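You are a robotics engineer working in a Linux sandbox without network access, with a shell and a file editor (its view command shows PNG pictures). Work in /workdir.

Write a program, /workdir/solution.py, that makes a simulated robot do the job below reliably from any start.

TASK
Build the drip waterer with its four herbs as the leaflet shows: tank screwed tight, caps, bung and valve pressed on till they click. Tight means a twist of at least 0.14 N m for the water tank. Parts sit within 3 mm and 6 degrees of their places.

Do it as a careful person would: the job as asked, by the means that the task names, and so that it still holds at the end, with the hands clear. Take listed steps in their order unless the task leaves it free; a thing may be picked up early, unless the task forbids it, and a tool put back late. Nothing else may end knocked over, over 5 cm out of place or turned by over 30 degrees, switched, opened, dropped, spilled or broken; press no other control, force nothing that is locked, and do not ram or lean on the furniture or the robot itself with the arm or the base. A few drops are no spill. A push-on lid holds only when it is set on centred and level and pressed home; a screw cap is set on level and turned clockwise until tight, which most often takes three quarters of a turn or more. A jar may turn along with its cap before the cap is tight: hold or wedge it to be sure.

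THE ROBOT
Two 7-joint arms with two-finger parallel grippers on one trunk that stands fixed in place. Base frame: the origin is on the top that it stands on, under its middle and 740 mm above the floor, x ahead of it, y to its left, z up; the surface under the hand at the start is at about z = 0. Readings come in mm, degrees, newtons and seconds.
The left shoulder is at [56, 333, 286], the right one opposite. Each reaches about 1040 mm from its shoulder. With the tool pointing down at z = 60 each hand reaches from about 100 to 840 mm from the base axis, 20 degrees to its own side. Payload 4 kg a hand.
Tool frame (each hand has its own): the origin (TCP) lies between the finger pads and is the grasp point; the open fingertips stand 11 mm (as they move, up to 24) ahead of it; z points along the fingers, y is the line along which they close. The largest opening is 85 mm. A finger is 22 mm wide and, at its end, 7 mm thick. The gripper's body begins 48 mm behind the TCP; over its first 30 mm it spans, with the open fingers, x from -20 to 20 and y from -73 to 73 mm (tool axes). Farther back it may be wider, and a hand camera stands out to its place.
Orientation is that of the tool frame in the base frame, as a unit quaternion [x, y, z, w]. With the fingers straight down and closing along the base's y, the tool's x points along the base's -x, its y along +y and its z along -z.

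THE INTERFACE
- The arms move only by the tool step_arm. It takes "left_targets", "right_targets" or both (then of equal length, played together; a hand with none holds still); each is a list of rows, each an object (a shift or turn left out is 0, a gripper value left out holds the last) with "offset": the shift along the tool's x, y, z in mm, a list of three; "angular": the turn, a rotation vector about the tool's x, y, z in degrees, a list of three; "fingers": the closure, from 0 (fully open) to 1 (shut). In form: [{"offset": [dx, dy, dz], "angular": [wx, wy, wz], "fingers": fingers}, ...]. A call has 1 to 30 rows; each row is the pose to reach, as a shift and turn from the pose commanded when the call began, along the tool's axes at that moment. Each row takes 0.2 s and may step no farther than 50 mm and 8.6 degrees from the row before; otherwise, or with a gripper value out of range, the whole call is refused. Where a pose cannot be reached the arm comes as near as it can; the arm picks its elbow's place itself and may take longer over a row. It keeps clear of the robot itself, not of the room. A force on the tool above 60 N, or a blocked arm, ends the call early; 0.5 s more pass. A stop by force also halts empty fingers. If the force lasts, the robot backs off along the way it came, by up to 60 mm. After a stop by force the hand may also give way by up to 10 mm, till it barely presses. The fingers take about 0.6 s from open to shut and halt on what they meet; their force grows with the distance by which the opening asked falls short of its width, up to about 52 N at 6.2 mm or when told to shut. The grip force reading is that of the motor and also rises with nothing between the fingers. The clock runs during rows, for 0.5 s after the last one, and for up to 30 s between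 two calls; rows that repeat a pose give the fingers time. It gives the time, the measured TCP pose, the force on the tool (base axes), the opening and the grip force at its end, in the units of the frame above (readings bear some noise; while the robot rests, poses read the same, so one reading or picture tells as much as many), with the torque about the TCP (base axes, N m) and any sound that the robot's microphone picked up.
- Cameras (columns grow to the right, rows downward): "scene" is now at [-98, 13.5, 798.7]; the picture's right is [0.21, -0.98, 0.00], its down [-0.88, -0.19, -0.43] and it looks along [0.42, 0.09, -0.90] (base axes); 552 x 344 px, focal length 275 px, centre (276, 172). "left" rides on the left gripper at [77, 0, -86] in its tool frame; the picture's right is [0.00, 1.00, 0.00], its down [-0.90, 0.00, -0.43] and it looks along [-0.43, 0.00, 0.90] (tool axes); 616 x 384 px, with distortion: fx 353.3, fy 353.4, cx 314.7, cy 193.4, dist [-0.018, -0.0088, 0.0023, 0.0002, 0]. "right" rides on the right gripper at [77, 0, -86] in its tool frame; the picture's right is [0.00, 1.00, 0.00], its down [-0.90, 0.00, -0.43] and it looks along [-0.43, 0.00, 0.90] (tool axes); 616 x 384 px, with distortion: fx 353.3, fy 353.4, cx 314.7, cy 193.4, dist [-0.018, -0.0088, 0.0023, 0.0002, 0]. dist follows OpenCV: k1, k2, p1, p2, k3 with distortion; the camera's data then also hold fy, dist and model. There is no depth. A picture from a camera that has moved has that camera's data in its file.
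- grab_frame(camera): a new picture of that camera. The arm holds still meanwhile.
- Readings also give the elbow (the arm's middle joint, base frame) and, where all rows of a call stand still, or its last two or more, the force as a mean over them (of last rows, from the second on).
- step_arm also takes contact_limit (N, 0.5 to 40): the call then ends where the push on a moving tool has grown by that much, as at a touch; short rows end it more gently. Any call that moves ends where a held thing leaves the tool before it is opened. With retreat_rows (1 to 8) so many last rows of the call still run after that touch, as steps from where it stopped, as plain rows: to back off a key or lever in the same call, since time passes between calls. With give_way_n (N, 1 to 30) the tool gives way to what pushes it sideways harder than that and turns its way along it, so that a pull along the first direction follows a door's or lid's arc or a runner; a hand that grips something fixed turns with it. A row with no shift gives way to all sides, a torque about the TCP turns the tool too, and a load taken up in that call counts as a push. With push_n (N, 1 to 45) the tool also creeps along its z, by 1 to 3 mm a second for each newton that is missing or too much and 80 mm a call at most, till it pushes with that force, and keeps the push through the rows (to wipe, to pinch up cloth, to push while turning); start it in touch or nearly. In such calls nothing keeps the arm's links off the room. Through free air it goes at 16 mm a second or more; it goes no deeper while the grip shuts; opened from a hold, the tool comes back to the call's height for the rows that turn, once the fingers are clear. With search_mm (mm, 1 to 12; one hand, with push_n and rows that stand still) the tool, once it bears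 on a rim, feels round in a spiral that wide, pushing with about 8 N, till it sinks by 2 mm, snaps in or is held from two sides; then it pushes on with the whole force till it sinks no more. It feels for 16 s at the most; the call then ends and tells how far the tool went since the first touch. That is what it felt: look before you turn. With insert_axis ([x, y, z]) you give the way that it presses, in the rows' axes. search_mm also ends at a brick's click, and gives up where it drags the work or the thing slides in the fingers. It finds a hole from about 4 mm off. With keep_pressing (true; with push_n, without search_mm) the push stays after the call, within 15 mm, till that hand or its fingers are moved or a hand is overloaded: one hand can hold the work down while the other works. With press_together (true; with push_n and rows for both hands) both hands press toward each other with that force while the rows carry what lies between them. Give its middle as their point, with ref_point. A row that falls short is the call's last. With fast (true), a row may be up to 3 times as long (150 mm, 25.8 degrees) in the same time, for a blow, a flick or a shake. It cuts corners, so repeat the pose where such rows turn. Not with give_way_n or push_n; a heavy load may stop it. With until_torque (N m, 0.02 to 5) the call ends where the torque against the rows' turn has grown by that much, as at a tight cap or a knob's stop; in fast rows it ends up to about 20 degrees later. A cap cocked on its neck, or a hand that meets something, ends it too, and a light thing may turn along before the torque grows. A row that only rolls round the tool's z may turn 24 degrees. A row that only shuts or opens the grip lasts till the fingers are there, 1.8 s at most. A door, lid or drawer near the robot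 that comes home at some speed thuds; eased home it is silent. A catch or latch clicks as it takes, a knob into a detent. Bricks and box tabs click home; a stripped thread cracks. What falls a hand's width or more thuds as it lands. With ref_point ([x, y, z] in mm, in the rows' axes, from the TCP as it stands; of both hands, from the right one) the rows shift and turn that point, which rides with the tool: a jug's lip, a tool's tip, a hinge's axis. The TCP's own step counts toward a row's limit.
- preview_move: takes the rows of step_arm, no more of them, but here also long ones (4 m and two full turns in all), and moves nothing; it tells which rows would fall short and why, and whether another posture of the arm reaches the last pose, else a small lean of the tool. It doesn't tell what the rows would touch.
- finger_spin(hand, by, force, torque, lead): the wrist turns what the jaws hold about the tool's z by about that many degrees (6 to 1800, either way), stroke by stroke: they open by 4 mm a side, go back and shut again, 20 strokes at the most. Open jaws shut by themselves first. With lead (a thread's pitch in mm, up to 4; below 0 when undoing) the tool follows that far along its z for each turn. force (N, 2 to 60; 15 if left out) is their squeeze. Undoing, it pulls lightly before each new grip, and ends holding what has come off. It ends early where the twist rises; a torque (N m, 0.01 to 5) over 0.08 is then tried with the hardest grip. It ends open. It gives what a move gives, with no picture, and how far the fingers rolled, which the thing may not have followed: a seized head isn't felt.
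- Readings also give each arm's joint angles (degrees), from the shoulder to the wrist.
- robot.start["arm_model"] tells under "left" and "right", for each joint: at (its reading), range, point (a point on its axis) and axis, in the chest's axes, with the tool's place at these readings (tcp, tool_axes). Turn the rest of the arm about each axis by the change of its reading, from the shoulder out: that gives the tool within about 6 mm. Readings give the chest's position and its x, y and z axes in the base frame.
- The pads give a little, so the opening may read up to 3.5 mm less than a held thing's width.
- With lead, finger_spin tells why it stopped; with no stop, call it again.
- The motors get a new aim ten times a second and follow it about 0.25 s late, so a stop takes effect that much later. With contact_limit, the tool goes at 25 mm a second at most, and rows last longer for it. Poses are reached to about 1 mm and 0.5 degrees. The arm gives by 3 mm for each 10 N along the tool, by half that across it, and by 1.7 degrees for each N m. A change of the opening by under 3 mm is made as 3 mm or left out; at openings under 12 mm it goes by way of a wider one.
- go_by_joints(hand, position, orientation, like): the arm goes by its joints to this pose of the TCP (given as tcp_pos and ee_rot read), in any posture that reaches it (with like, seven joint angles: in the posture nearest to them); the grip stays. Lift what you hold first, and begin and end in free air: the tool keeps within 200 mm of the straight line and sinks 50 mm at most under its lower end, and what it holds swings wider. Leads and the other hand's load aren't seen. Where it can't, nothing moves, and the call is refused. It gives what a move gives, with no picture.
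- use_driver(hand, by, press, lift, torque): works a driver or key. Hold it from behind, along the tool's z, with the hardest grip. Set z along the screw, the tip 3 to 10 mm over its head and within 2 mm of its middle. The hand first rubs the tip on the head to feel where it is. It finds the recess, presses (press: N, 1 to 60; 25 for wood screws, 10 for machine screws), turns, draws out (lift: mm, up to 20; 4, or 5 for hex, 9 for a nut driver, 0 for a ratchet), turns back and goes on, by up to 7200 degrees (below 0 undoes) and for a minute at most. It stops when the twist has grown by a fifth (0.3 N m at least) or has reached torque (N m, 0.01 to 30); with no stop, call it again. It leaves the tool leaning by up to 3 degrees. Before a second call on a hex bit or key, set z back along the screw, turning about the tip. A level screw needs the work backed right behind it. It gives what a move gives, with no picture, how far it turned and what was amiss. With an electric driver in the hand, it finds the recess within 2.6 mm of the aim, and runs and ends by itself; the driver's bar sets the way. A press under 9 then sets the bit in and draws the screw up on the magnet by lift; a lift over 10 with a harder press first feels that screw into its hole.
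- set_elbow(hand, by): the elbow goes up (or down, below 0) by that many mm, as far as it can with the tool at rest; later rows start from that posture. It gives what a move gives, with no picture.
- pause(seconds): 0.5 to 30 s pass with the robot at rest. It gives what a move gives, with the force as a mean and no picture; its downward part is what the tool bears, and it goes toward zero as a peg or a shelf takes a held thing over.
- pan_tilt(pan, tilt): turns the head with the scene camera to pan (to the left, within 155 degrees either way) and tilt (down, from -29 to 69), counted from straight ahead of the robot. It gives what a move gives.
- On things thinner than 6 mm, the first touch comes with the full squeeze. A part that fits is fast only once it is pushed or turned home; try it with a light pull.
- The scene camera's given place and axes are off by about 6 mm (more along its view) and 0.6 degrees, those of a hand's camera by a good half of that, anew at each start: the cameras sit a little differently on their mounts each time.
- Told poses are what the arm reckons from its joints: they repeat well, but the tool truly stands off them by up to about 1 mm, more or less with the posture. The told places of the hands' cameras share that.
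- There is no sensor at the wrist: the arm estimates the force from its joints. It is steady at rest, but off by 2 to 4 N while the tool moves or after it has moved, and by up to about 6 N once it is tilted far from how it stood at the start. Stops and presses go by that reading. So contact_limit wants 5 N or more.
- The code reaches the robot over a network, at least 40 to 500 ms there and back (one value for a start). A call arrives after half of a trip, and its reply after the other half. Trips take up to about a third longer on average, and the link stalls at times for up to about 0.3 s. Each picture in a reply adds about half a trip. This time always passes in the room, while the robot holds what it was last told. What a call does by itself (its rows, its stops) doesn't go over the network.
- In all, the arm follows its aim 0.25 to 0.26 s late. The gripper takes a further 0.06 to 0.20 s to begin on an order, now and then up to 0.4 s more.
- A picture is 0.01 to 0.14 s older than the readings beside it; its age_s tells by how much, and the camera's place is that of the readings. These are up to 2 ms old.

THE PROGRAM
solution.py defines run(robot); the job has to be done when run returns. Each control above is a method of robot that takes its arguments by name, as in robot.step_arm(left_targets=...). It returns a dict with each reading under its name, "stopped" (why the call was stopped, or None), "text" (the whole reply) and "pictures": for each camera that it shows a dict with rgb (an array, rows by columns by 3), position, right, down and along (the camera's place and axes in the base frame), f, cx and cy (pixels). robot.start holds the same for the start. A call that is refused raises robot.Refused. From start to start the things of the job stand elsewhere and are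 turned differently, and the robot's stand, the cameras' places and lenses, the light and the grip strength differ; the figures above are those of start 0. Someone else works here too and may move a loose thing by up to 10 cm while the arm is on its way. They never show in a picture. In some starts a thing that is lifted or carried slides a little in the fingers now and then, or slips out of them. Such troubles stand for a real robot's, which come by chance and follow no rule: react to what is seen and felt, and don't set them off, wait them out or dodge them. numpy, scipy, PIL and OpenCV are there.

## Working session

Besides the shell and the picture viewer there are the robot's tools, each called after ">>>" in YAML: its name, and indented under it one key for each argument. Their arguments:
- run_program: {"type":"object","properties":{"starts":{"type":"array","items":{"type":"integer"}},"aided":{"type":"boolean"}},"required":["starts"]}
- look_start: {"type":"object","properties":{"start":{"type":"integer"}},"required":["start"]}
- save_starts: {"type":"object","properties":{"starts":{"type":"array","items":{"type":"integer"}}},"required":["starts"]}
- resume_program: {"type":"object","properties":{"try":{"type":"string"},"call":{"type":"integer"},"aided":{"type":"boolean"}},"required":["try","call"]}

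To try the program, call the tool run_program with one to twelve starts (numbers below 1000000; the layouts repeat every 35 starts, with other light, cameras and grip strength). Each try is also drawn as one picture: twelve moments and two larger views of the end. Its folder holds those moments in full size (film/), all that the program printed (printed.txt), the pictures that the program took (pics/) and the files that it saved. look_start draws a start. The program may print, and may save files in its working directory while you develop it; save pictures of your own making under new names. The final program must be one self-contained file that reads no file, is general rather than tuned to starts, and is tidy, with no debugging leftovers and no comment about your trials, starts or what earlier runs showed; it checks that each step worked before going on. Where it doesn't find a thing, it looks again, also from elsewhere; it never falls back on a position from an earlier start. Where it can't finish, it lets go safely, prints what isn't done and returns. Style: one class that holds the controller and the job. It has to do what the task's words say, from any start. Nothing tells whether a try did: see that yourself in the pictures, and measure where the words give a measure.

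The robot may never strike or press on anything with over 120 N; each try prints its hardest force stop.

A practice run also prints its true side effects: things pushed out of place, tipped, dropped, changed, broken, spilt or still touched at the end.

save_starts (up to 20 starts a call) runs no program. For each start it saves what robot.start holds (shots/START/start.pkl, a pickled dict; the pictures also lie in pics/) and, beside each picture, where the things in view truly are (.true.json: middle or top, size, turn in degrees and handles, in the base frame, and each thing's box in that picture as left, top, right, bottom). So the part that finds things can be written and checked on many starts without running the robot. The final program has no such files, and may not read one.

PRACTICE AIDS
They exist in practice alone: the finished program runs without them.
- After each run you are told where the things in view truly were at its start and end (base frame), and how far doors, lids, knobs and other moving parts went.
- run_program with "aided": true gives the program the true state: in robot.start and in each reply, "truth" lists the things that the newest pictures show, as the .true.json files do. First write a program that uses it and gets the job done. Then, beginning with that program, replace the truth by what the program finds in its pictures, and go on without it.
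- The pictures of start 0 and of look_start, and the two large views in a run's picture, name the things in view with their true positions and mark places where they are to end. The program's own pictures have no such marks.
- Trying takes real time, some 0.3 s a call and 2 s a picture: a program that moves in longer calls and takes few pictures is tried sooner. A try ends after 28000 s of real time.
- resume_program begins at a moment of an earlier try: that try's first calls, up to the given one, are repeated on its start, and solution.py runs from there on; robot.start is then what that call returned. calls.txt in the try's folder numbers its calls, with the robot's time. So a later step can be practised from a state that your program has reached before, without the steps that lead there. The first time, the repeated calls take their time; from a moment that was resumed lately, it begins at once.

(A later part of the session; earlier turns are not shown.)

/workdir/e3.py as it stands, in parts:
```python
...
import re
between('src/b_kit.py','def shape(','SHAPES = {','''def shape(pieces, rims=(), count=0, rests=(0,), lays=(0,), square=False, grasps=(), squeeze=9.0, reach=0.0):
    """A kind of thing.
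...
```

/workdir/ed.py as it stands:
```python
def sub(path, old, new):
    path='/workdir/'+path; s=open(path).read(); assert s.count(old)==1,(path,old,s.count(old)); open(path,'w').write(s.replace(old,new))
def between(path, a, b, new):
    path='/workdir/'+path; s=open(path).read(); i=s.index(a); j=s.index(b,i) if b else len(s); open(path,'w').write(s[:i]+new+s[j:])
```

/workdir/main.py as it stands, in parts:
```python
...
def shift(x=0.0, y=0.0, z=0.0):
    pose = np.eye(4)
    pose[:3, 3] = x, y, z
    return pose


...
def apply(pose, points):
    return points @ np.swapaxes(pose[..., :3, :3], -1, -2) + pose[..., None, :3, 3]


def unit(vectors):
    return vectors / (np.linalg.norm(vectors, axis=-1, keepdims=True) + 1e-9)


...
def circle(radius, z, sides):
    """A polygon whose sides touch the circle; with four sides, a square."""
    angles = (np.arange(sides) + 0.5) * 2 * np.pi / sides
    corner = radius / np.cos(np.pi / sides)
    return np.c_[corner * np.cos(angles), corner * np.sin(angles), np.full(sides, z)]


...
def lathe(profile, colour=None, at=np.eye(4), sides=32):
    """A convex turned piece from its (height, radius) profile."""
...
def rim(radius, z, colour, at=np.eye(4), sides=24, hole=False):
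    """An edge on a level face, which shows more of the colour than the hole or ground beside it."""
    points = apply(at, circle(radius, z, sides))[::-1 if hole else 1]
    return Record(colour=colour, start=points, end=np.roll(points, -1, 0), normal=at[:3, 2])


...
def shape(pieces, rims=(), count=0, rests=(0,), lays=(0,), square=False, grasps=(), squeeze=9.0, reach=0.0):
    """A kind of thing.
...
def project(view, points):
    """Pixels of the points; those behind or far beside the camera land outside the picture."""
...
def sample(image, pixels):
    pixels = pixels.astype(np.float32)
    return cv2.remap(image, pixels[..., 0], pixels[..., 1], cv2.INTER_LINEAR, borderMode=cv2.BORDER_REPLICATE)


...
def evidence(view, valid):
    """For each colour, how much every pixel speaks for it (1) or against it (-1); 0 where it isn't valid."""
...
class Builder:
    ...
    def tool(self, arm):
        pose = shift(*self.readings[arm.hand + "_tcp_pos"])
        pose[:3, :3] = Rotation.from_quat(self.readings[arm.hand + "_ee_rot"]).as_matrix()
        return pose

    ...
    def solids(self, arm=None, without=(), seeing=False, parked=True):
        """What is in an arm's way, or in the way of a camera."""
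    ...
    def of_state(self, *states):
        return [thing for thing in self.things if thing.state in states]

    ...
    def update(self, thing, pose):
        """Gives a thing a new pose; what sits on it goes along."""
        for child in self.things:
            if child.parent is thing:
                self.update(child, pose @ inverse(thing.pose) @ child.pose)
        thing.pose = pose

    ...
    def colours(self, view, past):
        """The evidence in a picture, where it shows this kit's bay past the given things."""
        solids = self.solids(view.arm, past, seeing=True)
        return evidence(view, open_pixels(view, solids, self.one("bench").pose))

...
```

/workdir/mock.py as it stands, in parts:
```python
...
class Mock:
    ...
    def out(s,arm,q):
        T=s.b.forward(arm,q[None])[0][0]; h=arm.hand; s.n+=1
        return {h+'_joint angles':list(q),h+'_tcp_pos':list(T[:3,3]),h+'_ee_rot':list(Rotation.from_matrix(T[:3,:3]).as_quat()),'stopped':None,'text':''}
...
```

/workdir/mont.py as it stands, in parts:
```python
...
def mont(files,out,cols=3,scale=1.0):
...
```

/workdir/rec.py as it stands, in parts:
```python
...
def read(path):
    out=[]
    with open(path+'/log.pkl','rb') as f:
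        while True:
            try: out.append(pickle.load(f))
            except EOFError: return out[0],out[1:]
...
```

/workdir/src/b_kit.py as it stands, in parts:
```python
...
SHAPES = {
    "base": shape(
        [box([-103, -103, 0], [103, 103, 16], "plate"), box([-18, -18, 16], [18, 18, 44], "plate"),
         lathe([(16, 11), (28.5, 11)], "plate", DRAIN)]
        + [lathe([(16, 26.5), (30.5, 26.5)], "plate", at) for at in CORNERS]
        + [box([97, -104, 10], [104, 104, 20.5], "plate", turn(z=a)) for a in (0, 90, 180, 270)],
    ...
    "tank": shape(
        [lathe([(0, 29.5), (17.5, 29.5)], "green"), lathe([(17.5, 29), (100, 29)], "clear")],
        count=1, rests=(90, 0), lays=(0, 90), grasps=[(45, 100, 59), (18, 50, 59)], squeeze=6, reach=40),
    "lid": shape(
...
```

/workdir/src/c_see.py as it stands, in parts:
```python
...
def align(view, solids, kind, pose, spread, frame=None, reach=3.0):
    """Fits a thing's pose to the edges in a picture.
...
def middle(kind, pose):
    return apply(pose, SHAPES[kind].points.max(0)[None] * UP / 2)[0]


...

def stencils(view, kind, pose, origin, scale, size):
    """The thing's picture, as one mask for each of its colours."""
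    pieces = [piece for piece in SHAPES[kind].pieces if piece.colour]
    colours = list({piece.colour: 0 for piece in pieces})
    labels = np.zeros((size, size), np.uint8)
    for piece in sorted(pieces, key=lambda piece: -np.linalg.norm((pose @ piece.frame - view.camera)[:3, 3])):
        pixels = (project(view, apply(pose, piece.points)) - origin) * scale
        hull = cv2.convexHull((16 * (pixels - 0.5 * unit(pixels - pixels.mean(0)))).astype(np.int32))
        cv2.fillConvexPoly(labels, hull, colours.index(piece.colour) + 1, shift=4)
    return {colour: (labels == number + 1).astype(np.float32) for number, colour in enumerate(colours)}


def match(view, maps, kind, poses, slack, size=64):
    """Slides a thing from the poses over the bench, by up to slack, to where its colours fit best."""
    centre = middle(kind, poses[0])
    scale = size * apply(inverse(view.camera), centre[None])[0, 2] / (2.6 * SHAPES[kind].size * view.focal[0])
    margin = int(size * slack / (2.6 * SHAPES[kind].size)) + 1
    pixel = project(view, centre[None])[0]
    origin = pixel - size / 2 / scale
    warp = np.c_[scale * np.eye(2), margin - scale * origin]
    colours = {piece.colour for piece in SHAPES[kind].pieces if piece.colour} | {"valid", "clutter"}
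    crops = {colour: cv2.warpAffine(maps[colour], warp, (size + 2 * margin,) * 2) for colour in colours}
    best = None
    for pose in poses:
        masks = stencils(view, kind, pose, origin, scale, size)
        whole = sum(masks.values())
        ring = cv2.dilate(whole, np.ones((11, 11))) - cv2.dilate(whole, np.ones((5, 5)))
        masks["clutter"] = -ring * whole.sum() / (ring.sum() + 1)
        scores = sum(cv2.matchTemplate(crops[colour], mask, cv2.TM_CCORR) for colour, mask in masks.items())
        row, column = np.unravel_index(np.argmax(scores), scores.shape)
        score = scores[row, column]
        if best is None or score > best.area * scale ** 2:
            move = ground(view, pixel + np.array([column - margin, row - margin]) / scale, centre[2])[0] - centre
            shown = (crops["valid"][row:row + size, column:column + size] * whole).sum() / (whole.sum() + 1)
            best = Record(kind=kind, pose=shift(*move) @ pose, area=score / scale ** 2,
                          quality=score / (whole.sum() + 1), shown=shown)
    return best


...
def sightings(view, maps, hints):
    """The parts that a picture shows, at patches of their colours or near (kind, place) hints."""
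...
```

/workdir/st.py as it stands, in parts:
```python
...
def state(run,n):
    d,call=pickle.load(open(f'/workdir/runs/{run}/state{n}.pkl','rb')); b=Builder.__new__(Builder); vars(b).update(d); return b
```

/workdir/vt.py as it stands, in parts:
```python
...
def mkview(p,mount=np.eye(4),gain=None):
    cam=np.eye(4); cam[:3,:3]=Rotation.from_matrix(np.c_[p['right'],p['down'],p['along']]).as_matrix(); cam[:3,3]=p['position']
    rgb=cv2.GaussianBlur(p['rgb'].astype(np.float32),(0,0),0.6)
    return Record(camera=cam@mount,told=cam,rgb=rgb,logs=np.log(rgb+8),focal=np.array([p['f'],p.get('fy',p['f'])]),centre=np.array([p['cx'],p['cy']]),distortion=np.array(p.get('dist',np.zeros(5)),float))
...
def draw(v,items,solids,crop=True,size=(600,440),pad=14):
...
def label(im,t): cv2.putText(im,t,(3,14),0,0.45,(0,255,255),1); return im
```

```bash
cd /workdir; cat src/h_job.py; cat dev2.py; cat lg.sh; cat build.py; cat ed.py
```

```text
    # --------------------------------------------------------------------- fetching

    def choose(self, things, goal, seated):
        """The cheapest pair of an arm and one of the parts for a move to the goal, with its cost; or None."""
        pairs = []
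        for thing in things:
            for arm in sorted(self.arms.values(), key=self.handover):
                if all(cost > self.handover(arm) + 15 for cost, _, _ in pairs):
                    ways = self.plan(arm, thing.kind, thing.pose, goal, self.solids(arm, [thing], parked=False), seated)
                    if ways:
                        pairs.append((ways.cost.min() + self.handover(arm) + 30 * (1 - thing.quality), arm, thing))
        return min(pairs, key=lambda pair: pair[0], default=None)

    def clearings(self, thing, goal):
        """Yields roomy places on the bench for a part on its way to the goal, the handiest first."""
        cells, bench = self.bay_cells(25), self.one("bench")
        above = gaps(cells[:, None] + 200 * UP, np.zeros(1), self.solids(parked=False)).min(1)
        beside = gaps(cells[:, None] + 30 * UP, np.zeros(1), self.solids(without=[thing, bench], parked=False)).min(1)
        inside = apply(inverse(bench.pose), cells)[:, :2]
        room = np.min([above - 60, beside, np.minimum(inside - BAY[0], BAY[1] - inside).min(1)], axis=0)
        scores = np.minimum(room, 90) - cdist(cells, [goal[:3, 3], thing.pose[:3, 3]]).sum(1) / 20
        for _ in range(12):
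            place = cells[np.argmax(scores)]
            scores[np.linalg.norm(cells - place, axis=1) < 90] = -np.inf
            yield place[:2]

    def onward(self, thing, pose, goal):
        """What it would cost to bring a part from this pose to the goal, if need be by standing it up."""
        start, thing.pose = thing.pose, pose
        way, extra = self.choose([thing], goal, True), 0
        if not way and pose[2, 2] < 0.9 and 0 in SHAPES[thing.kind].lays:
            way, extra = self.choose([thing], resting(thing.kind, 0, 0, *middle(thing.kind, pose)[:2]), False), 60
        thing.pose = start
        return way[0] + extra if way else 1000

    def relay(self, thing, goal, seated=True):
        """Moves or turns a part on the bench, if seated such that it can then go to the goal; tells if it can."""
        plans = []
        for x, y in self.clearings(thing, goal):
            for tilt, heading in itertools.product(SHAPES[thing.kind].lays, range(0, 360, 90)):
                pose = resting(thing.kind, tilt, heading, x, y)
                there = (tilt or not heading) and self.choose([thing], pose, False)
                if there:
                    plans.append((there[0] + (seated and self.onward(thing, pose, goal)), there[1], pose))
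                    if plans[-1][0] < 100 and not tilt:
                        break
            if sum(plan[0] < 1000 for plan in plans) > 2:
                break
        if plans:
            _, arm, pose = min(plans, key=lambda plan: plan[0])
            if self.pick(arm, thing, pose, False):
                self.put_down(pose)
        return bool(plans)

    def make_room(self, thing):
        """Moves the nearest loose neighbour away from a part."""
        centres, radii = balls(SHAPES[thing.kind].pieces)
        others = [other for other in self.of_state("loose") if other is not thing and not other.parent]
        rooms = [gaps(apply(thing.pose, centres)[None], radii,
                      gather([(other.pose, piece) for piece in SHAPES[other.kind].pieces])).min() for other in others]
        for number in np.argsort(rooms)[:2]:
            if rooms[number] < 80 and self.relay(others[number], others[number].pose, False):
                return
        raise RuntimeError(f"the {thing.kind} is out of reach")

    def fetch(self, kind, goal):
        """Gets a part of this kind into a hand, held such that it can go to the goal."""
        centre = goal[:3, 3]
        for _ in range(6):
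            if not self.loose(kind):
                self.search(kind, centre * [1, 1, 0])
            things = self.loose(kind)
            best = self.choose(things, goal, True)
            thing = best[2] if best else things[self.random.integers(len(things))]
            centre = thing.pose[:3, 3]
            if best and self.pick(best[1], thing, goal, True):
                return
            if not best and not self.relay(thing, goal):
                self.make_room(thing)
        raise RuntimeError(f"no {kind} could be picked up")

    # ---------------------------------------------------------------------- fitting

    def push(self, arm, force, **extra):
        """Presses straight down."""
        return self.command("step_arm", **{arm.hand + "_targets": [{}] * 6}, push_n=force,
                            insert_axis=list(-self.tool(arm)[2, :3]), **extra)

    def locate(self, view, thing):
        """Measures a piece of the waterer anew and gives its pose, or None if it isn't where it was.

        The cross and what it bears can rock on the post; that tilt is given, but not kept.
        """
        frame, rock = shift(*middle(thing.kind, thing.pose)), 1.2 * (thing.kind not in ("base", "post"))
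        fit = self.fit(view, thing, [2, 2, 0.7, rock, rock, 0.7 * SHAPES[thing.kind].square], frame, reach=4)
        if fit.support < 0.3:
            return None
        self.update(thing, frame @ twist(fit.change * [1, 1, 0, 0, 0, 1]) @ inverse(frame) @ thing.pose)
        return fit.pose

    def insert(self, step, parent, spin):
        """Lowers the held part into its seat; tells whether the waterer was still there to take it."""
        arm, thing = self.held.arm, self.held.thing
        anchor = self.one("base") if step.parent == "post" else parent
        firm = step.parent != "cross" or step.fixing == "screw"

        def left():
            return thing.pose[2, 3] - (parent.pose @ step.seat)[2, 3]

        for attempt, aside in enumerate((0, 0, 2.5, -2.5)):
            view = self.picture(arm)
            self.measure_held(view)
            seen = self.locate(view, anchor)
            if seen is None:
                return False
            end = seen @ inverse(anchor.pose) @ parent.pose @ step.seat @ spin @ inverse(self.held.grip)
            end = shift(*aside * np.cross(UP, end[:3, 1])) @ end
            self.glide(arm, shift(z=step.depth + 4) @ end, pace=10)
            self.glide(arm, shift(z=step.drop - 1.5) @ end, pace=3, contact_limit=6)
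            self.note(f"left {left():.1f}")
            if firm and left() > 1.5:
                self.push(arm, 12, **({"search_mm": 3} if attempt and left() > step.entry + 1 else {}))
                self.note(f"pushed, left {left():.1f}")
            if left() < step.entry:
                return True
            self.glide(arm, shift(z=step.depth + 12) @ end, pace=4)
        raise RuntimeError(f"the {thing.kind} doesn't go in")

    def press(self, arm, forces):
        """Pushes harder and harder till a snap has been heard, then eases off."""
        for force in forces:
            if "snap" not in self.heard:
                self.push(arm, force)
                self.note(f"pressed {force}")
        self.push(arm, 8)
        self.note("eased")

    def press_on_top(self, arm, thing):
        """Presses a part home with the shut fingertips."""
        tool, top = self.tool(arm), apply(thing.pose, UP[None] * SHAPES[thing.kind].points.max(0))[0]
        low = np.clip(-5 * tool[2, 0], -1, 1) * PAD_HALF
        end = shift(*top - apply(tool, np.array([[low, 0, fingertip(0)]]))[0]) @ tool
        self.glide(arm, shift(z=12) @ end, pace=10, opening=0)
        self.glide(arm, shift(z=-6) @ end, pace=3, contact_limit=6)
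        self.press(arm, (25, 35, 45, 45))
        self.glide(arm, shift(z=15) @ end, tool, pace=10)

    def screw(self, arm):
        held, self.held = self.held, None
        self.command("finger_spin", hand=arm.hand, by=720, force=20, torque=0.22, lead=3)
        self.note("spun")
        self.held = held

    def sits(self, arm, thing):
        """Tells whether a part shows in its seat, from here or else from two more places."""
        view, tools = self.picture(arm), []
        for _ in range(3):
            if view:
                fit = self.fit(view, thing, [1.5, 1.5, 3, 1.5, 1.5, 0.5 * SHAPES[thing.kind].square], reach=5)
                if fit.support > 0.38:
                    return True
                tools.append(self.tool(view.arm))
            view = self.look_at(middle(thing.kind, thing.pose), (220, 280), avoid=tools)
        return False

    def install(self, step):
        """Carries out one step of the leaflet; tells whether it is done."""
        parent = self.one(step.parent)
        goal = shift(z=step.drop) @ parent.pose @ step.seat
        if not self.held:
            self.fetch(step.kind, goal)
        arm, thing = self.held.arm, self.held.thing
        spin, opening = self.carry(goal, step.depth - step.drop + 20)
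        self.heard = ""
        if not self.insert(step, parent, spin):
            self.find_again(arm)
            return False
        if step.fixing == "press":
            self.press(arm, (20, 27, 34))
        elif step.fixing == "screw":
            self.screw(arm)
        self.let_go(opening, "seated", 60)
        thing.pose, thing.parent = parent.pose @ step.seat @ spin, parent
        if not self.sits(arm, thing):
            self.forget(thing)
            raise RuntimeError(f"the {thing.kind} isn't in its seat")
        if step.fixing == "press" and "snap" not in self.heard:
            self.press_on_top(arm, thing)
        return True

    def find_again(self, arm):
        """Finds the waterer, as far as it is built, after it has been moved."""
        base, built = self.one("base"), self.of_state("seated")
        self.glide(arm, shift(z=60) @ self.tool(arm))
        SHAPES["waterer"] = shape([moved(piece, inverse(base.pose) @ thing.pose)
                                   for thing in [base] + built for piece in SHAPES[thing.kind].pieces])
        found = self.find_fixture("waterer", base.pose, (540, 620), 130, 45, [base] + built)
        self.update(base, found.pose)
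        self.update(base, self.fit(found.view, base, [8, 8, 0, 0, 0, 3], reach=10).pose)

    def build(self, steps):
        for step in steps:
            for _ in range(5):
                try:
                    if self.install(step):
                        break
                except RuntimeError as trouble:
                    print(trouble)
            else:
                return False
        return True
"""dev harness: logs estimates against truth, saves states for resuming"""
from main import *
import main, pickle, os, sys, time, traceback
from rec import Rec
np.set_printoptions(precision=1,suppress=True,linewidth=220)
NAMES={'waterer base':'base','square post':'post','pipe cross':'cross','potted herb':'herb','dripper':'dripper','tank strainer':'strainer','tank lid':'lid','dripper cap':'cap','water tank':'tank','drain bung':'bung','air valve':'valve'}
def truth_list(r):
    T=r.get('truth') or []
    return T['things'] if isinstance(T,dict) else T
class Dev(Builder):
    truth={}
    def picture(s,arm=None):
        v=Builder.picture(s,arm); s.truth={'truth':s.robot.last.get('truth')}; v.n=s.robot.n; return v
    def true(s,kind,near):
        T=[t for t in truth_list(s.truth) if NAMES.get(t['name'])==kind]
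        return min(T,key=lambda t:np.linalg.norm(np.array(t['centre'])-near)) if T else None
    def fit(s,view,thing,spread,frame=None,reach=3.0):
        f=Builder.fit(s,view,thing,spread,frame,reach); who=sys._getframe(1).f_code.co_name
        c=middle(thing.kind,f.pose); t=s.true(thing.kind,c)
        pickle.dump(Record(n=view.n,who=who,kind=thing.kind,state=thing.state,pose=thing.pose,spread=spread,frame=frame,reach=reach,fit=f,solids=s.solids(view.arm,[thing],seeing=True),camera=view.camera,hand=view.arm.hand,tool=s.tool(view.arm),opening=s.opening(view.arm),true=t),FF); FF.flush()
        if who!='fit_held' or spread[0]<1: print(f'  [{view.n}] {who} {thing.kind} sup {f.support:.2f} n {f.count} ch',f.change,'at',c,'err',t and (c-t['centre']),t and (t['yaw'],t['tilt']))
        return f
    def measure_held(s,view):
        g=s.held.grip; r=Builder.measure_held(s,view); th=s.held.thing; c=middle(th.kind,th.pose); t=s.true(th.kind,c)
        print(f'  [{view.n}] held {th.kind} slide',untwist(s.held.grip@inverse(g)),'err',t and (c-t['centre']),t and t['tilt']); return r
    def note(s,text):
        r=s.readings; h=(s.held.arm.hand if s.held else s.lasthand); print('   ',text,'| t',r['time_s'],h,r[h+'_tcp_pos'],'F',r[h+'_wrist_force'],'M',r[h+'_moment'],'o',r[h+'_opening'])
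    def pick(s,arm,thing,goal,seated):
        print('  pick',arm.hand,thing.kind,middle(thing.kind,thing.pose),'seated' if seated else ('to',goal[:3,3],goal[:3,2])); r=Builder.pick(s,arm,thing,goal,seated)
        print('   picked',r,'o',s.opening(arm),'tilt %.0f'%angle(s.tool(arm)[:3,2],-UP)); return r
    def engage(s,arm):
        s.lasthand=arm.hand; return Builder.engage(s,arm)
    def install(s,step):
        n=next(k for k,x in enumerate(STEPS) if x is step)
        print('==',n,step.kind,'call',s.robot.n,'t',s.readings['time_s'],'cpu %.0f'%time.process_time())
        if not os.path.exists(f'state{n}.pkl'):
            d={k:v for k,v in vars(s).items() if k not in('robot','truth')}; d['readings']={k:v for k,v in s.readings.items() if k!='pictures'}
            pickle.dump((d,s.robot.n),open(f'state{n}.pkl','wb'))
        s.reached=n; return Builder.install(s,step)
def run(robot,resume=None,last=99):
    global FF
    FF=open('fits.pkl','wb'); out=sys.stdout; sys.stdout=open('log.txt','w',buffering=1); ok=False; b=Dev.__new__(Dev); b.reached=-1; err=''
    try:
        if resume:
            d,n=pickle.load(open(f'/workdir/runs/{resume[0]}/state{resume[1]}.pkl','rb')); vars(b).update(d); b.robot=Rec(robot); b.robot.n=b.robot.n0=n; first=resume[1]
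            pickle.dump(n,open('first_call.pkl','wb'))
        else:
            b.__init__(Rec(robot)); b.survey(); first=0
            print('things',[(t.kind,round(float(t.quality),2)) for t in b.things if t.quality<0.6],len(b.things),'bench',b.one('bench').pose[:2,3]-b.one('post').pose[:2,3])
        ok=b.build(STEPS[first:last])
    except Exception as e:
        traceback.print_exc(file=sys.stdout); err=repr(e)[:200]
    sys.stdout=out; print('ok' if ok else 'FAILED',b.reached,err,'t',b.readings['time_s'],'cpu %.0f'%time.process_time())
#!/bin/bash
# lg.sh run from to
awk -v a="$2" -v b="$3" '/^== /{n=$2} n>=a&&n<=b' runs/$1/log.txt | grep -v "the force on the tool changed by as much" | sed -E 's/ M \[[^]]*\]//; s/  +/ /g; s/\[ /[/g' | cut -c1-${4:-150}
import glob
open('/workdir/main.py','w').write(''.join(open(f).read() for f in sorted(glob.glob('/workdir/src/*.py'))))
def sub(path, old, new):
    path='/workdir/'+path; s=open(path).read(); assert s.count(old)==1,(path,old,s.count(old)); open(path,'w').write(s.replace(old,new))
def between(path, a, b, new):
    path='/workdir/'+path; s=open(path).read(); i=s.index(a); j=s.index(b,i) if b else len(s); open(path,'w').write(s[:i]+new+s[j:])
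```

```bash
cd /workdir; cat rec.py vt.py st.py; cat off.py; cat tmp/off1.txt | tail -40 | cut -c1-220; ls runs | tail -8; ls runs/021_start0 | head -40; pgrep -af python
```

```text
"""records all calls and replies for offline replay"""
import pickle, time
class Rec:
    def __init__(s,robot,verbose=False):
        s._r=robot; s.start=robot.start; s.Refused=robot.Refused; s._f=open('log.pkl','wb'); pickle.dump(robot.start,s._f); s.n=0; s.verbose=verbose
    def __getattr__(s,name):
        def call(**k):
            s.n+=1
            try: r=getattr(s._r,name)(**k)
            except s.Refused as e:
                pickle.dump((name,k,str(e)),s._f); s._f.flush(); print('   REFUSED',name,str(e)[:200]); raise
            pickle.dump((name,k,r),s._f); s._f.flush(); s.last=r
            std=('left joints','right joints','time_s','left_','right_','chest','head')
            if name!='grab_frame':
                for l in r['text'].split('\n'):
                    if l and not l.startswith(std): print(f'   [{s.n}]',l[:260])
            return r
        return call
def read(path):
    out=[]
    with open(path+'/log.pkl','rb') as f:
        while True:
            try: out.append(pickle.load(f))
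            except EOFError: return out[0],out[1:]
class Replay:
    class Refused(Exception): pass
    class End(BaseException): pass
    def __init__(s,path): s.start,s.L=read(path); s.n=0
    def __getattr__(s,name):
        def call(**k):
            if s.n>=len(s.L) or s.L[s.n][0]!=name: raise s.End(f'{s.n} {name}')
            r=s.L[s.n][2]; s.n+=1
            if isinstance(r,str): raise s.Refused(r)
            return r
        return call
from main import *
import main, pickle, lib0
from mont import mont
np.set_printoptions(precision=2,suppress=True,linewidth=200)
def mkview(p,mount=np.eye(4),gain=None):
    cam=np.eye(4); cam[:3,:3]=Rotation.from_matrix(np.c_[p['right'],p['down'],p['along']]).as_matrix(); cam[:3,3]=p['position']
    rgb=cv2.GaussianBlur(p['rgb'].astype(np.float32),(0,0),0.6)
    return Record(camera=cam@mount,told=cam,rgb=rgb,logs=np.log(rgb+8),focal=np.array([p['f'],p.get('fy',p['f'])]),centre=np.array([p['cx'],p['cy']]),distortion=np.array(p.get('dist',np.zeros(5)),float))
def handsolids(v,w): 
    tool=v.told@inverse(CAMERA); return gather([(tool,f) for f in fingers(w)])
def draw(v,items,solids,crop=True,size=(600,440),pad=14):
    U=[];N=[]
    for kind,pose in items:
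        P,n,c=outline(v,kind,pose,solids)
        if len(P): U.append(project(v,apply(pose,P))); N.append(n)
    if not U: U=[np.array([[0,0],[615,383.]])]; N=[np.zeros((2,2))]
    U=np.vstack(U); N=np.vstack(N); H,W=v.rgb.shape[:2]
    lo=np.clip(U.min(0)-pad,0,[W-16,H-14]).astype(int); hi=np.clip(U.max(0)+pad,lo+10,[W,H]).astype(int)
    if not crop: lo=np.array([0,0]); hi=np.array([W,H])
    sc=min(size[0]/(hi-lo)[0],size[1]/(hi-lo)[1])
    im=cv2.resize(np.ascontiguousarray(v.rgb[lo[1]:hi[1],lo[0]:hi[0],::-1]),None,fx=sc,fy=sc,interpolation=cv2.INTER_CUBIC); im=(255*(im.clip(0,255)/255.)**0.65).astype('uint8')
    for u,n in zip(U,N):
        a=(u-lo+0.5)*sc-0.5; cv2.line(im,tuple(a.round().astype(int).tolist()),tuple((a+n*(3 if crop else 0)).round().astype(int).tolist()),(255,255,0),1)
    return im
import rec
def fits(d):
    st,L=rec.read(d); out=[]
    with open(d+'/fits.pkl','rb') as f:
        while True:
            try: r=pickle.load(f)
            except EOFError: return out
            r.view=mkview(L[r.n-1][2]['pictures'][r.hand]); r.view.camera=r.camera; r.run=d; out.append(r)
def label(im,t): cv2.putText(im,t,(3,14),0,0.45,(0,255,255),1); return im
from vt import *
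import dev2, time
from mock import Mock
def state(run,n):
    d,call=pickle.load(open(f'/workdir/runs/{run}/state{n}.pkl','rb')); b=Builder.__new__(Builder); vars(b).update(d); return b
"""offline planner test with perfect perception"""
from main import *
import main, json, glob, time, sys
from mock import Mock
from aided import NAMES, tpose
class M(Mock):
    def finger_spin(s,**k): return {'stopped':None,'text':'tight','heard':''}
class Off(Builder):
    def setup(s,n):
        s.log=[]
        for f in sorted(glob.glob(f'/workdir/shots/{n%35}/pics/*.true.json'))[::-1]:
            for t in json.load(open(f))['things']:
                if t['name'] not in NAMES: continue
                k,p=tpose(t)
                if not any(x.kind==k and np.linalg.norm(x.pose[:3,3]-p[:3,3])<5 for x in s.things): s.add(k,p,'fixed' if k=='base' else 'loose')
        post=s.one('post').pose[:3,3]*[1,1,0]
        s.add('bench',shift(*post+[272,-282,0]),'fixed'); s.one('post').parent=s.add('rack',shift(*post+[-26.5,47,0]),'fixed'); pose=shift(*post+[50,330,0])
        from vt import mkview
        v=mkview(s.robot.start['pictures']['scene']); maps=evidence(v,open_pixels(v,s.solids(without=s.things,seeing=True)))
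        for room,turns in((110,range(-9,10,3)),(15,np.arange(-2,2.1,.5))): f=match(v,maps,'leaflet',[pose@turn(z=a) for a in turns],room,size=160); pose=f.pose
        s.add('leaflet',pose,'fixed'); s.log.append('leaf %s %.2f'%((pose[:2,3]-post[:2]).round(),f.quality))
        rng=np.random.default_rng(n); P=np.array([t.pose[:3,3] for t in s.of_state('loose')])
        for k,f in SHAPES.items():
            while len(s.loose(k))<f.count:
                c=s.bay_cells(15); room=gaps(c[:,None]+10*UP,np.zeros(1),s.solids(without=[s.one('bench')],parked=False)).min(1)
                c=c[(room>f.size+12)&(cdist(c,P).min(1)<130)&(c[:,0]<post[0]+130)&(c[:,0]>60)&(c[:,1]>post[1]-200)&(c[:,1]<post[1]+700)]; x,y,_=c[rng.integers(len(c))]
                s.add(k,resting(k,f.rests[0],rng.uniform(0,360),x,y),'loose').fake=True
        for a in s.arms.values(): s.robot.width=0; s.glide(a,shift(z=max(0,370-s.tool(a)[2,3]))@s.tool(a),opening=85)
    def picture(s,arm=None): return Record(arm=arm)
    def confirm(s,v,t): s.robot.width=0; return True
    def set_fingers(s,arm,o):
        who=sys._getframe(1); s.robot.width=who.f_locals['width'] if who.f_code.co_name=='pick' and o<who.f_locals['width'] else 0
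        return Builder.set_fingers(s,arm,o)
    def measure_held(s,v): pass
    def locate(s,v,t): return t.pose
    def sits(s,a,t): return True
    def note(s,t): pass
    def press(s,a,f): s.heard='snap'
    def screw(s,a): pass
    def put_down(s,g): s.log.append('relay '+s.held.thing.kind); return Builder.put_down(s,g)
    def install(s,st):
        s.cur=st
        try: return Builder.install(s,st)
        except RuntimeError as e:
            s.log.append(f'!{e} '+str([(middle(t.kind,t.pose)[:2].round().tolist(),hasattr(t,"fake")) for t in s.loose(st.kind)])); 
            if s.stop: raise KeyError
            if s.held: s.forget(s.held.thing); s.held=None
            else: s.forget(s.loose(st.kind)[0])
            s.add(st.kind,s.one(st.parent).pose@st.seat,'seated'); return True
def make(n,stop=False):
    m=M(n%35); b=Off(m); m.bind(b); b.setup(n); b.stop=stop; return b
if __name__=='__main__':
    for n in map(int,sys.argv[1:]):
        t=time.process_time(); b=make(n); ok=b.build(STEPS); print(n,ok,'sim %.0f cpu %.0f'%(b.robot.t,time.process_time()-t),b.log,flush=True)
0 True sim 467 cpu 54 ['leaf [ 70. 293.] 0.58', 'relay dripper', 'relay tank', 'relay valve']
1 True sim 443 cpu 31 ['leaf [128. 340.] 0.41', 'relay dripper', 'relay tank', 'relay valve']
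2 True sim 489 cpu 41 ['leaf [ 53. 307.] 0.48', 'relay tank', 'relay tank', 'relay valve']
3 True sim 434 cpu 24 ['leaf [ 66. 352.] 0.53', 'relay tank']
4 True sim 449 cpu 36 ['leaf [ 69. 295.] 0.50', 'relay dripper', 'relay tank']
5 True sim 439 cpu 48 ['leaf [ 56. 328.] 0.32', '!no way to the dripper [([219.0, -302.0], False)]', 'relay tank', 'relay valve']
6 True sim 435 cpu 22 ['leaf [ 41. 314.] 0.28', 'relay tank']
7 True sim 409 cpu 27 ['leaf [ 54. 353.] 0.43', 'relay tank']
8 True sim 390 cpu 127 ['leaf [ 60. 350.] 0.49', '!the dripper is out of reach [([92.0, -498.0], False), ([367.0, -760.0], False)]', '!the dripper is out of reach [([367.0, -760.0], False)]', 'relay tank', 'relay tank']
9 True sim 434 cpu 25 ['leaf [ 51. 280.] 0.29', 'relay tank']
10 True sim 455 cpu 29 ['leaf [ 55. 326.] 0.51', 'relay tank', 'relay valve']
11 True sim 445 cpu 151 ['leaf [ 59. 318.] 0.23', 'relay cap', '!the dripper is out of reach [([54.0, -203.0], False)]', 'relay tank', 'relay tank']
12 True sim 420 cpu 97 ['leaf [ 51. 366.] 0.27', '!no way to the bung [([146.0, 380.0], True)]', 'relay dripper', '!the dripper is out of reach [([496.0, -222.0], False)]', 'relay tank', 'relay valve']
13 True sim 409 cpu 79 ['leaf [ 55. 316.] 0.29', '!the dripper is out of reach [([108.0, -16.0], False)]', 'relay tank']
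14 True sim 361 cpu 353 ['leaf [ 62. 329.] 0.53', 'relay cap', '!the dripper is out of reach [([110.0, 0.0], False), ([168.0, -312.0], False)]', '!the dripper is out of reach [([168.0, -312.0], False)]', '!the tank is ou
15 True sim 449 cpu 92 ['leaf [ 44. 310.] 0.39', 'relay tank', 'relay tank', 'relay tank', '!the valve is out of reach [([86.0, -74.0], True)]']
16 True sim 404 cpu 19 ['leaf [155. 347.] 0.14', '!no way to the cap [([31.0, -252.0], False)]', 'relay tank']
17 True sim 461 cpu 30 ['leaf [ 55. 308.] 0.48', 'relay tank']
18 True sim 415 cpu 25 ['leaf [ 54. 301.] 0.49', 'relay tank']
19 True sim 397 cpu 75 ['leaf [ 50. 311.] 0.45', 'relay tank', '!no way to the tank [([282.0, -290.0], True)]', '!the valve is out of reach [([102.0, -30.0], True)]']
20 True sim 478 cpu 30 ['leaf [ 62. 373.] 0.50', 'relay dripper', 'relay dripper', 'relay tank']
21 True sim 427 cpu 144 ['leaf [ 64. 324.] 0.49', '!the dripper is out of reach [([131.0, 126.0], False), ([21.0, -82.0], False)]', '!the dripper is out of reach [([21.0, -82.0], False)]', 'relay tank', 'relay tank', 're
22 True sim 384 cpu 72 ['leaf [ 63. 385.] 0.58', 'relay tank', '!the valve is out of reach [([356.0, 40.0], True)]']
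23 True sim 462 cpu 99 ['leaf [ 76. 320.] 0.39', 'relay dripper', 'relay dripper', 'relay tank', 'relay tank', '!the valve is out of reach [([146.0, -444.0], True)]']
24 True sim 474 cpu 30 ['leaf [ 55. 307.] 0.51', 'relay tank', 'relay tank']
25 True sim 421 cpu 28 ['leaf [ 58. 328.] 0.47', 'relay tank', 'relay tank']
26 True sim 452 cpu 28 ['leaf [ 72. 324.] 0.55', 'relay tank', 'relay valve']
27 True sim 459 cpu 28 ['leaf [ 50. 345.] 0.56', 'relay dripper', 'relay tank']
28 True sim 460 cpu 30 ['leaf [ 60. 345.] 0.50', 'relay tank', 'relay tank', 'relay valve']
29 True sim 428 cpu 27 ['leaf [ 63. 318.] 0.54', '!no way to the dripper [([52.0, -193.0], False), ([524.0, -506.0], False)]', 'relay tank']
30 True sim 433 cpu 35 ['leaf [ 79. 346.] 0.58', 'relay tank', 'relay tank']
31 True sim 435 cpu 27 ['leaf [ 93. 278.] 0.57', 'relay tank', 'relay valve']
32 True sim 438 cpu 26 ['leaf [ 71. 291.] 0.10', 'relay dripper', 'relay tank']
33 True sim 440 cpu 20 ['leaf [ 81. 345.] 0.54', 'relay tank']
34 True sim 447 cpu 40 ['leaf [ 68. 289.] 0.38', 'relay dripper', 'relay tank', 'relay valve']
018_start2
018_start5
019_start0
020_start0
021_start0
021_start2
022_start2
023_start2
calls.txt
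film
film.png
fits.pkl
log.pkl
log.txt
pics
printed.txt
solution.py
state0.pkl
state1.pkl
state10.pkl
state11.pkl
state12.pkl
state13.pkl
state14.pkl
state15.pkl
state2.pkl
state3.pkl
state4.pkl
state5.pkl
state6.pkl
state7.pkl
state8.pkl
state9.pkl
```

View /workdir/start0/pics/000_scene.png

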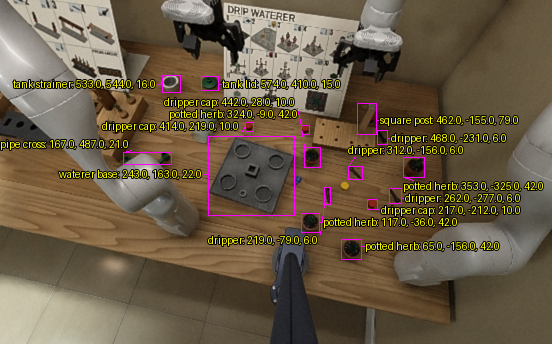

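```bash
cd /workdir; ./lg.sh 021_start0 15 15 170 | head -60; cat mont.py; cat > t31.py <<'E'
from vt import *
st,L=rec.read('runs/021_start0')
ims=[]
for n in range(333,372):
    name,k,r=L[n-1]
    if name=='grab_frame':
        p=list(r['pictures'].values())[0]; ims.append(label(np.ascontiguousarray(p['rgb'][...,::-1]),str(n)))
print(len(ims))
cv2.imwrite('tmp/a.png',np.vstack([np.hstack(ims[0:2]),np.hstack(ims[2:4]),np.hstack(ims[4:6])]))
E
python3 t31.py
```

```text
== 15 tank call 332 t 670.5 cpu 72
 pick left tank [372.3 357.1 29.5] ('to', array([377.5, 417.5, 0. ]), array([0., 0., 1.]))
 [337] confirm tank sup 0.92 n 100 ch [0.9 -0.4 0. 0. 0. -0.9] at [371.6 357.3 29.5] err None None
 picked True o 58.8 tilt 15
 [345] fit_held tank sup 0.57 n 188 ch [-0.6 -0.1 -0.5 -0.1 0.3 -0.3] at [377.6 416.8 94.7] err None None
 [345] held tank slide [-0.6 -0.1 -0.5 -0.1 0.3 -0.3] err None None
 pick left tank [377.5 417.5 50. ] seated
 picked False o 85.0 tilt 0
 [408] stopped (right hand): the held thing left the tool; the commanded pose is now the measured one
a move fell short: stopped (right hand): the held thing left the tool; the commanded pose is now the measured one
== 15 tank call 408 t 850.8 cpu 105
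 pick left tank [238.8 450.9 29.5] ('to', array([427.5, 367.5, 29.5]), array([-0., -1., 0.]))
 [417] confirm tank sup 0.87 n 103 ch [-0.9 0. 0. 0. 0. -0.7] at [238.9 449.4 29.5] err None None
 picked True o 58.5 tilt 15
 [423] fit_held tank sup 0.87 n 233 ch [0. 0. 0. -0.1 -0.3 -0.3] at [427.7 317.4 74.1] err None None
 [423] held tank slide [0.1 0. 0. -0.1 -0.3 -0.3] err None None
 pick left tank [427.5 317.5 29.5] ('to', array([202.5, 442.5, 29.5]), array([1., 0., 0.]))
 [429] confirm tank sup 0.96 n 143 ch [-0.6 -0.4 0. 0. 0. -0.4] at [448.1 317.1 29.5] err None None
 picked False o 85.0 tilt 15
 pick left tank [448.1 317.1 29.5] ('to', array([427.5, 317.5, 0. ]), array([0., 0., 1.]))
 [431] confirm tank sup 0.98 n 132 ch [-0.3 0.1 0. 0. 0. -0.5] at [447.9 317.3 29.5] err None None
 picked True o 58.5 tilt 45
 [438] fit_held tank sup 0.84 n 113 ch [0.3 0.1 -0.3 -0. -1.1 0.1] at [428. 317.7 94.3] err None None
 [438] held tank slide [0.4 0.1 -0.3 -0. -1.1 0.1] err None None
 pick left tank [427.5 317.5 50. ] seated
 picked False o 85.0 tilt 0
no tank was found
== 15 tank call 573 t 1254.2 cpu 191
a move fell short: None
== 15 tank call 579 t 1270.9 cpu 195
a move fell short: None
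== 15 tank call 584 t 1284.2 cpu 198
a move fell short: None
import sys,cv2,numpy as np
def mont(files,out,cols=3,scale=1.0):
    ims=[cv2.imread(f) if isinstance(f,str) else f for f in files]
    ims=[cv2.resize(i,None,fx=scale,fy=scale,interpolation=cv2.INTER_CUBIC if scale>1 else cv2.INTER_AREA) if scale!=1 else i for i in ims]
    h=max(i.shape[0] for i in ims); w=max(i.shape[1] for i in ims)
    rows=(len(ims)+cols-1)//cols
    M=np.zeros((rows*h,cols*w,3),np.uint8)
    for k,i in enumerate(ims):
        M[k//cols*h:k//cols*h+i.shape[0],k%cols*w:k%cols*w+i.shape[1]]=i
        if isinstance(files[k],str): cv2.putText(M,files[k].split('/')[-1][:-4],(k%cols*w+3,k//cols*h+12),0,0.4,(0,255,255),1)
    cv2.imwrite(out,M)
if __name__=='__main__':
    mont(sys.argv[4:],sys.argv[1],int(sys.argv[2]),float(sys.argv[3]))
11
```

View /workdir/tmp/a.png

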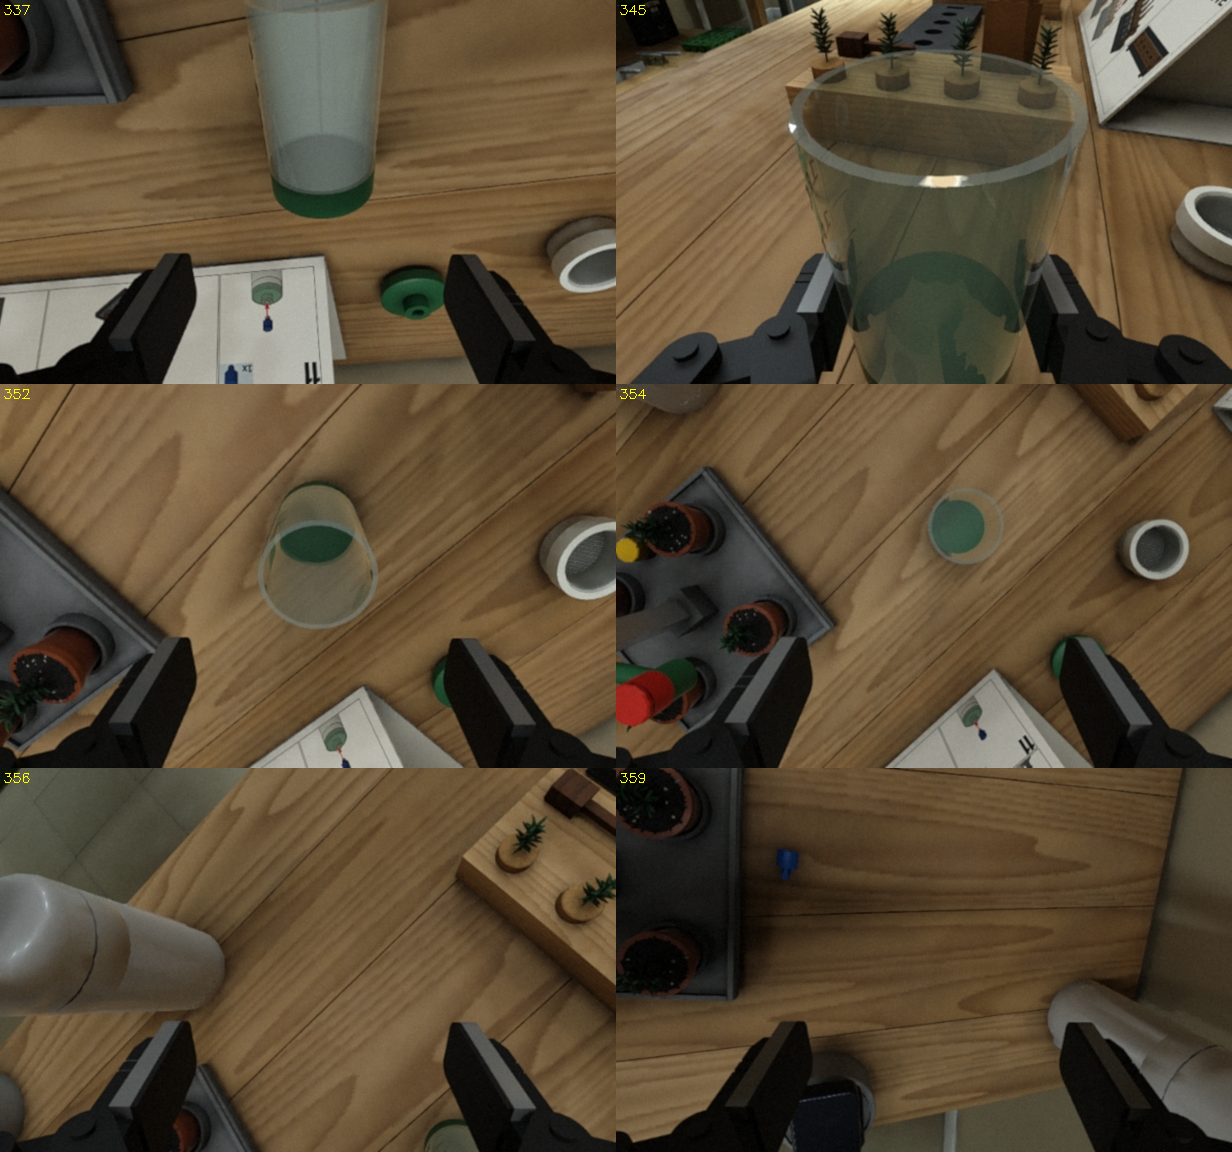

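```bash
cd /workdir; cat > t32.py <<'E'
from vt import *
from st import state
st,L=rec.read('runs/021_start0')
b=state('021_start0',15); arm=b.arms['left']
def view(n):
    name,k,r=L[n-1]; p=list(r['pictures'].values())[0]; v=mkview(p); 
    for m in range(n-1,0,-1):
        if not isinstance(L[m-1][2],str) and L[m-1][0]!='grab_frame': b.readings.update(L[m-1][2]); break
    v.arm=b.arms[k['camera']]; v.camera=b.tool(v.arm)@v.arm.mount; return v
if __name__=='__main__':
    ims=[]
    for n in (352,354):
        v=view(n); pose=shift(377.5,417.5,0)
        ang=np.radians(np.arange(0,360,10)); out=[]
        for r in np.arange(23,33,0.5):
            P=project(v,apply(pose,np.c_[r*np.cos(ang),r*np.sin(ang),np.full(36,100)])); c=sample(v.logs,P[None])[0]; out.append(np.median(c[:,2]-c[:,0]))
        print(n,np.array(out))
        maps=evidence(v,np.ones(v.rgb.shape[:2],bool))
        c=project(v,pose[None,:3,3]+[0,0,70])[0].astype(int); sl=np.s_[c[1]-95:c[1]+95,c[0]-95:c[0]+95]
        ims+=[np.ascontiguousarray(v.rgb[sl][...,::-1]).astype('uint8')]+[cv2.cvtColor((127+127*maps[k][sl]).astype('uint8'),cv2.COLOR_GRAY2BGR) for k in ('clear','green','clutter')]
    mont(ims,'tmp/a.png',4,1.4)
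E
python3 t32.py
```

```text
352 [-0.3 -0.3 -0.3 -0.3 -0.3 -0.3 -0.2 -0.2 -0.2 -0.2 -0.2 -0.2 -0.3 -0.4 -0.5 -0.5 -0.6 -0.6 -0.6 -0.6]
354 [-0.4 -0.4 -0.4 -0.4 -0.4 -0.4 -0.3 -0.3 -0.3 -0.2 -0.2 -0.3 -0.3 -0.3 -0.4 -0.5 -0.5 -0.5 -0.5 -0.5]
```

View /workdir/tmp/a.png

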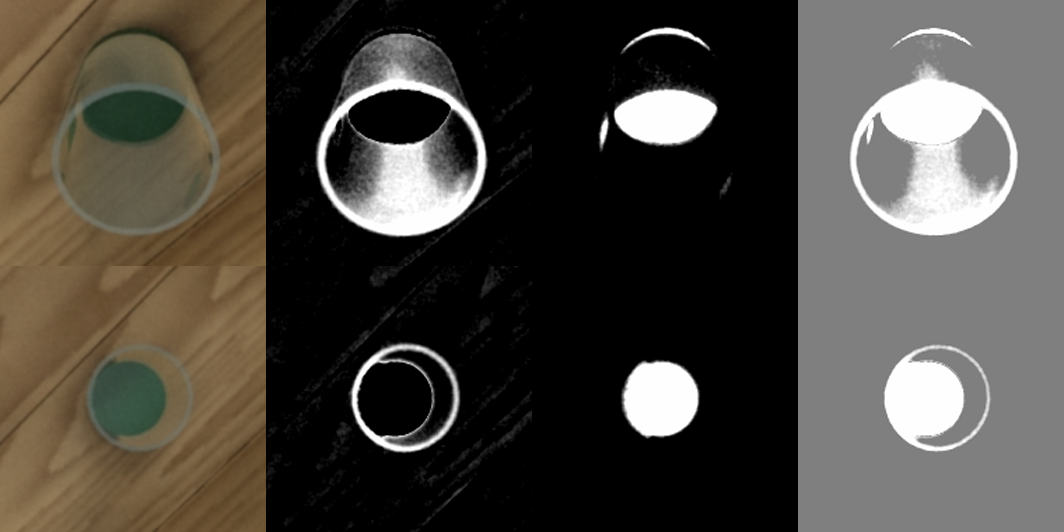

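```bash
cd /workdir; cat > e1.py <<'E'
from ed import *
between('src/c_see.py','def stencils(','def match(','''def stencils(view, kind, pose, origin, scale, size):
    """The thing's picture, as one mask for each of its colours."""
    def mask(points):
        pixels = (project(view, apply(pose, points)) - origin) * scale
        hull = cv2.convexHull((16 * (pixels - 0.5 * unit(pixels - pixels.mean(0)))).astype(np.int32))
        return cv2.fillConvexPoly(np.zeros((size, size), np.float32), hull, 1, shift=4)

    if kind == "tank" and pose[2, 2] > 0.9:
        # Upright, the clear tank shows only its rim and, through its mouth, its floor.
        outer, mouth, floor = (mask(circle(radius, z, 24)) for radius, z in ((30, 100), (26.3, 100), (27, 17.5)))
        return {"clear": outer - mouth, "green": mouth * floor}
    pieces, masks, covered = [piece for piece in SHAPES[kind].pieces if piece.colour], {}, 0
    for piece in sorted(pieces, key=lambda piece: np.linalg.norm((pose @ piece.frame - view.camera)[:3, 3])):
        shown = mask(piece.points) * (1 - covered)
        masks[piece.colour], covered = masks.get(piece.colour, 0) + shown, covered + shown
    return masks


''')
sub('src/b_kit.py','''lathe([(17.5, 29), (100, 29)], "clear")],
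''','''lathe([(17.5, 29), (100, 29.5)], "clear")],
        [rim(29.5, 100, "clear"), rim(26.3, 100, "clear", hole=True)],
''')
E
python3 e1.py; python3 build.py; cat > t33.py <<'E'
from t32 import *
ims=[]
for n in (337,352,354,356):
    v=view(n); maps=b.colours(v,b.of_state('loose')); S=sightings(v,maps,[])
    print(n,[(s.kind,middle(s.kind,s.pose).round().tolist(),round(s.pose[2,2],1),round(float(s.quality),2)) for s in S])
    for s in S:
        if s.kind=='tank':
            so=b.solids(v.arm,b.of_state('loose'),seeing=True); f=align(v,so,'tank',s.pose,[3,3,0,0,0,4*(s.pose[2,2]<.9)],reach=4); print(f.support,f.count,f.pose[:3,3]); ims.append(draw(v,[('tank',f.pose)],so,size=(400,400)))
mont(ims,'tmp/a.png',3)
for n in range(570,590):
    name,k,r=L[n-1]
    if name=='go_by_joints' and not isinstance(r,str): h=k['hand']; print(n,h,np.array(k['like']).round(),np.array(r[h+'_joint angles']).round(),np.array(k['position']).round(),r[h+'_tcp_pos'])
E
python3 t33.py; grep -n "fell short" -B3 runs/021_start2/log.txt | head -30 | cut -c1-200
```

```text
337 [('tank', [371.0, 358.0, 30.0], np.float64(0.0), 0.82), ('strainer', [536.0, 548.0, 16.0], np.float64(1.0), 0.49), ('lid', [575.0, 411.0, 15.0], np.float64(1.0), 0.65)]
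0.95 100 [421.3 351.4  29.5]
352 [('strainer', [534.0, 544.0, 15.0], np.float64(1.0), 0.71), ('tank', [377.0, 418.0, 50.0], np.float64(1.0), 0.63)]
0.748587570621469 354 [377.1 418.1   0. ]
354 [('strainer', [534.0, 545.0, 16.0], np.float64(1.0), 0.81), ('tank', [377.0, 419.0, 50.0], np.float64(1.0), 0.79)]
0.8863636363636364 220 [377.4 418.5   0. ]
356 []
570 left [ 53.  48.  -0.  64. -41.  64. 100.] [ 52.  48.  -0.  64. -40.  64. 100.] [ 312. -299.  205.] [312.5, -298.7, 205.1]
572 left [ 56.  81. -37.  22. -15.  89.  67.] [ 56.  80. -35.  23. -16.  88.  67.] [ 174. -366.  117.] [173.7, -365.7, 117.8]
574 left [ 44.  52. -27.  58. -25.  74.  71.] [ 44.  52. -28.  58. -24.  74.  70.] [ 215. -284.  250.] [214.9, -283.5, 250.1]
575 left [ 25.  21. -44.  81.  -2.  77.  68.] [ 25.  21. -44.  81.  -2.  77.  68.] [234. -86. 355.] [233.7, -85.8, 355.3]
577 left [-39.   3.   0.  97. -13.  91. 130.] [-41.   4.  -2.  97. -13.  91. 130.] [320. 448. 355.] [320.1, 448.0, 355.1]
579 left [ 13.  -0.   0. 101. -18.  76.  81.] [-12.   0. -25. 100. -17.  76.  80.] [360. 168. 355.] [359.7, 167.5, 354.9]
580 left [ 25.  21. -44.  81.  -2.  77.  68.] [ 26.  21. -44.  81.  -2.  78.  68.] [234. -86. 355.] [233.3, -86.2, 355.3]
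582 left [-39.   3.   0.  97. -13.  91. 130.] [-41.   4.  -2.  97. -13.  91. 130.] [320. 448. 355.] [319.7, 448.3, 355.4]
584 left [ 13.  -0.   0. 101. -18.  76.  81.] [-12.   1. -25. 100. -17.  76.  81.] [360. 168. 355.] [360.3, 167.7, 355.7]
585 left [ 25.  21. -44.  81.  -2.  77.  68.] [ 26.  21. -44.  81.  -2.  78.  68.] [234. -86. 355.] [233.3, -86.1, 355.2]
587 left [-39.   3.   0.  97. -13.  91. 130.] [-40.   3.  -0.  97. -13.  91. 130.] [320. 448. 355.] [319.9, 448.3, 355.4]
589 left [ 13.  -0.   0. 101. -18.  76.  81.] [-10.   0. -24. 100. -17.  76.  81.] [360. 168. 355.] [359.8, 167.7, 355.0]
209-== 15 tank call 708 t 1787.7 cpu 248
210-no tank was found
211-== 15 tank call 857 t 2185.3 cpu 301
212:a move fell short: None
213-== 15 tank call 901 t 2304.4 cpu 327
214:a move fell short: None
```

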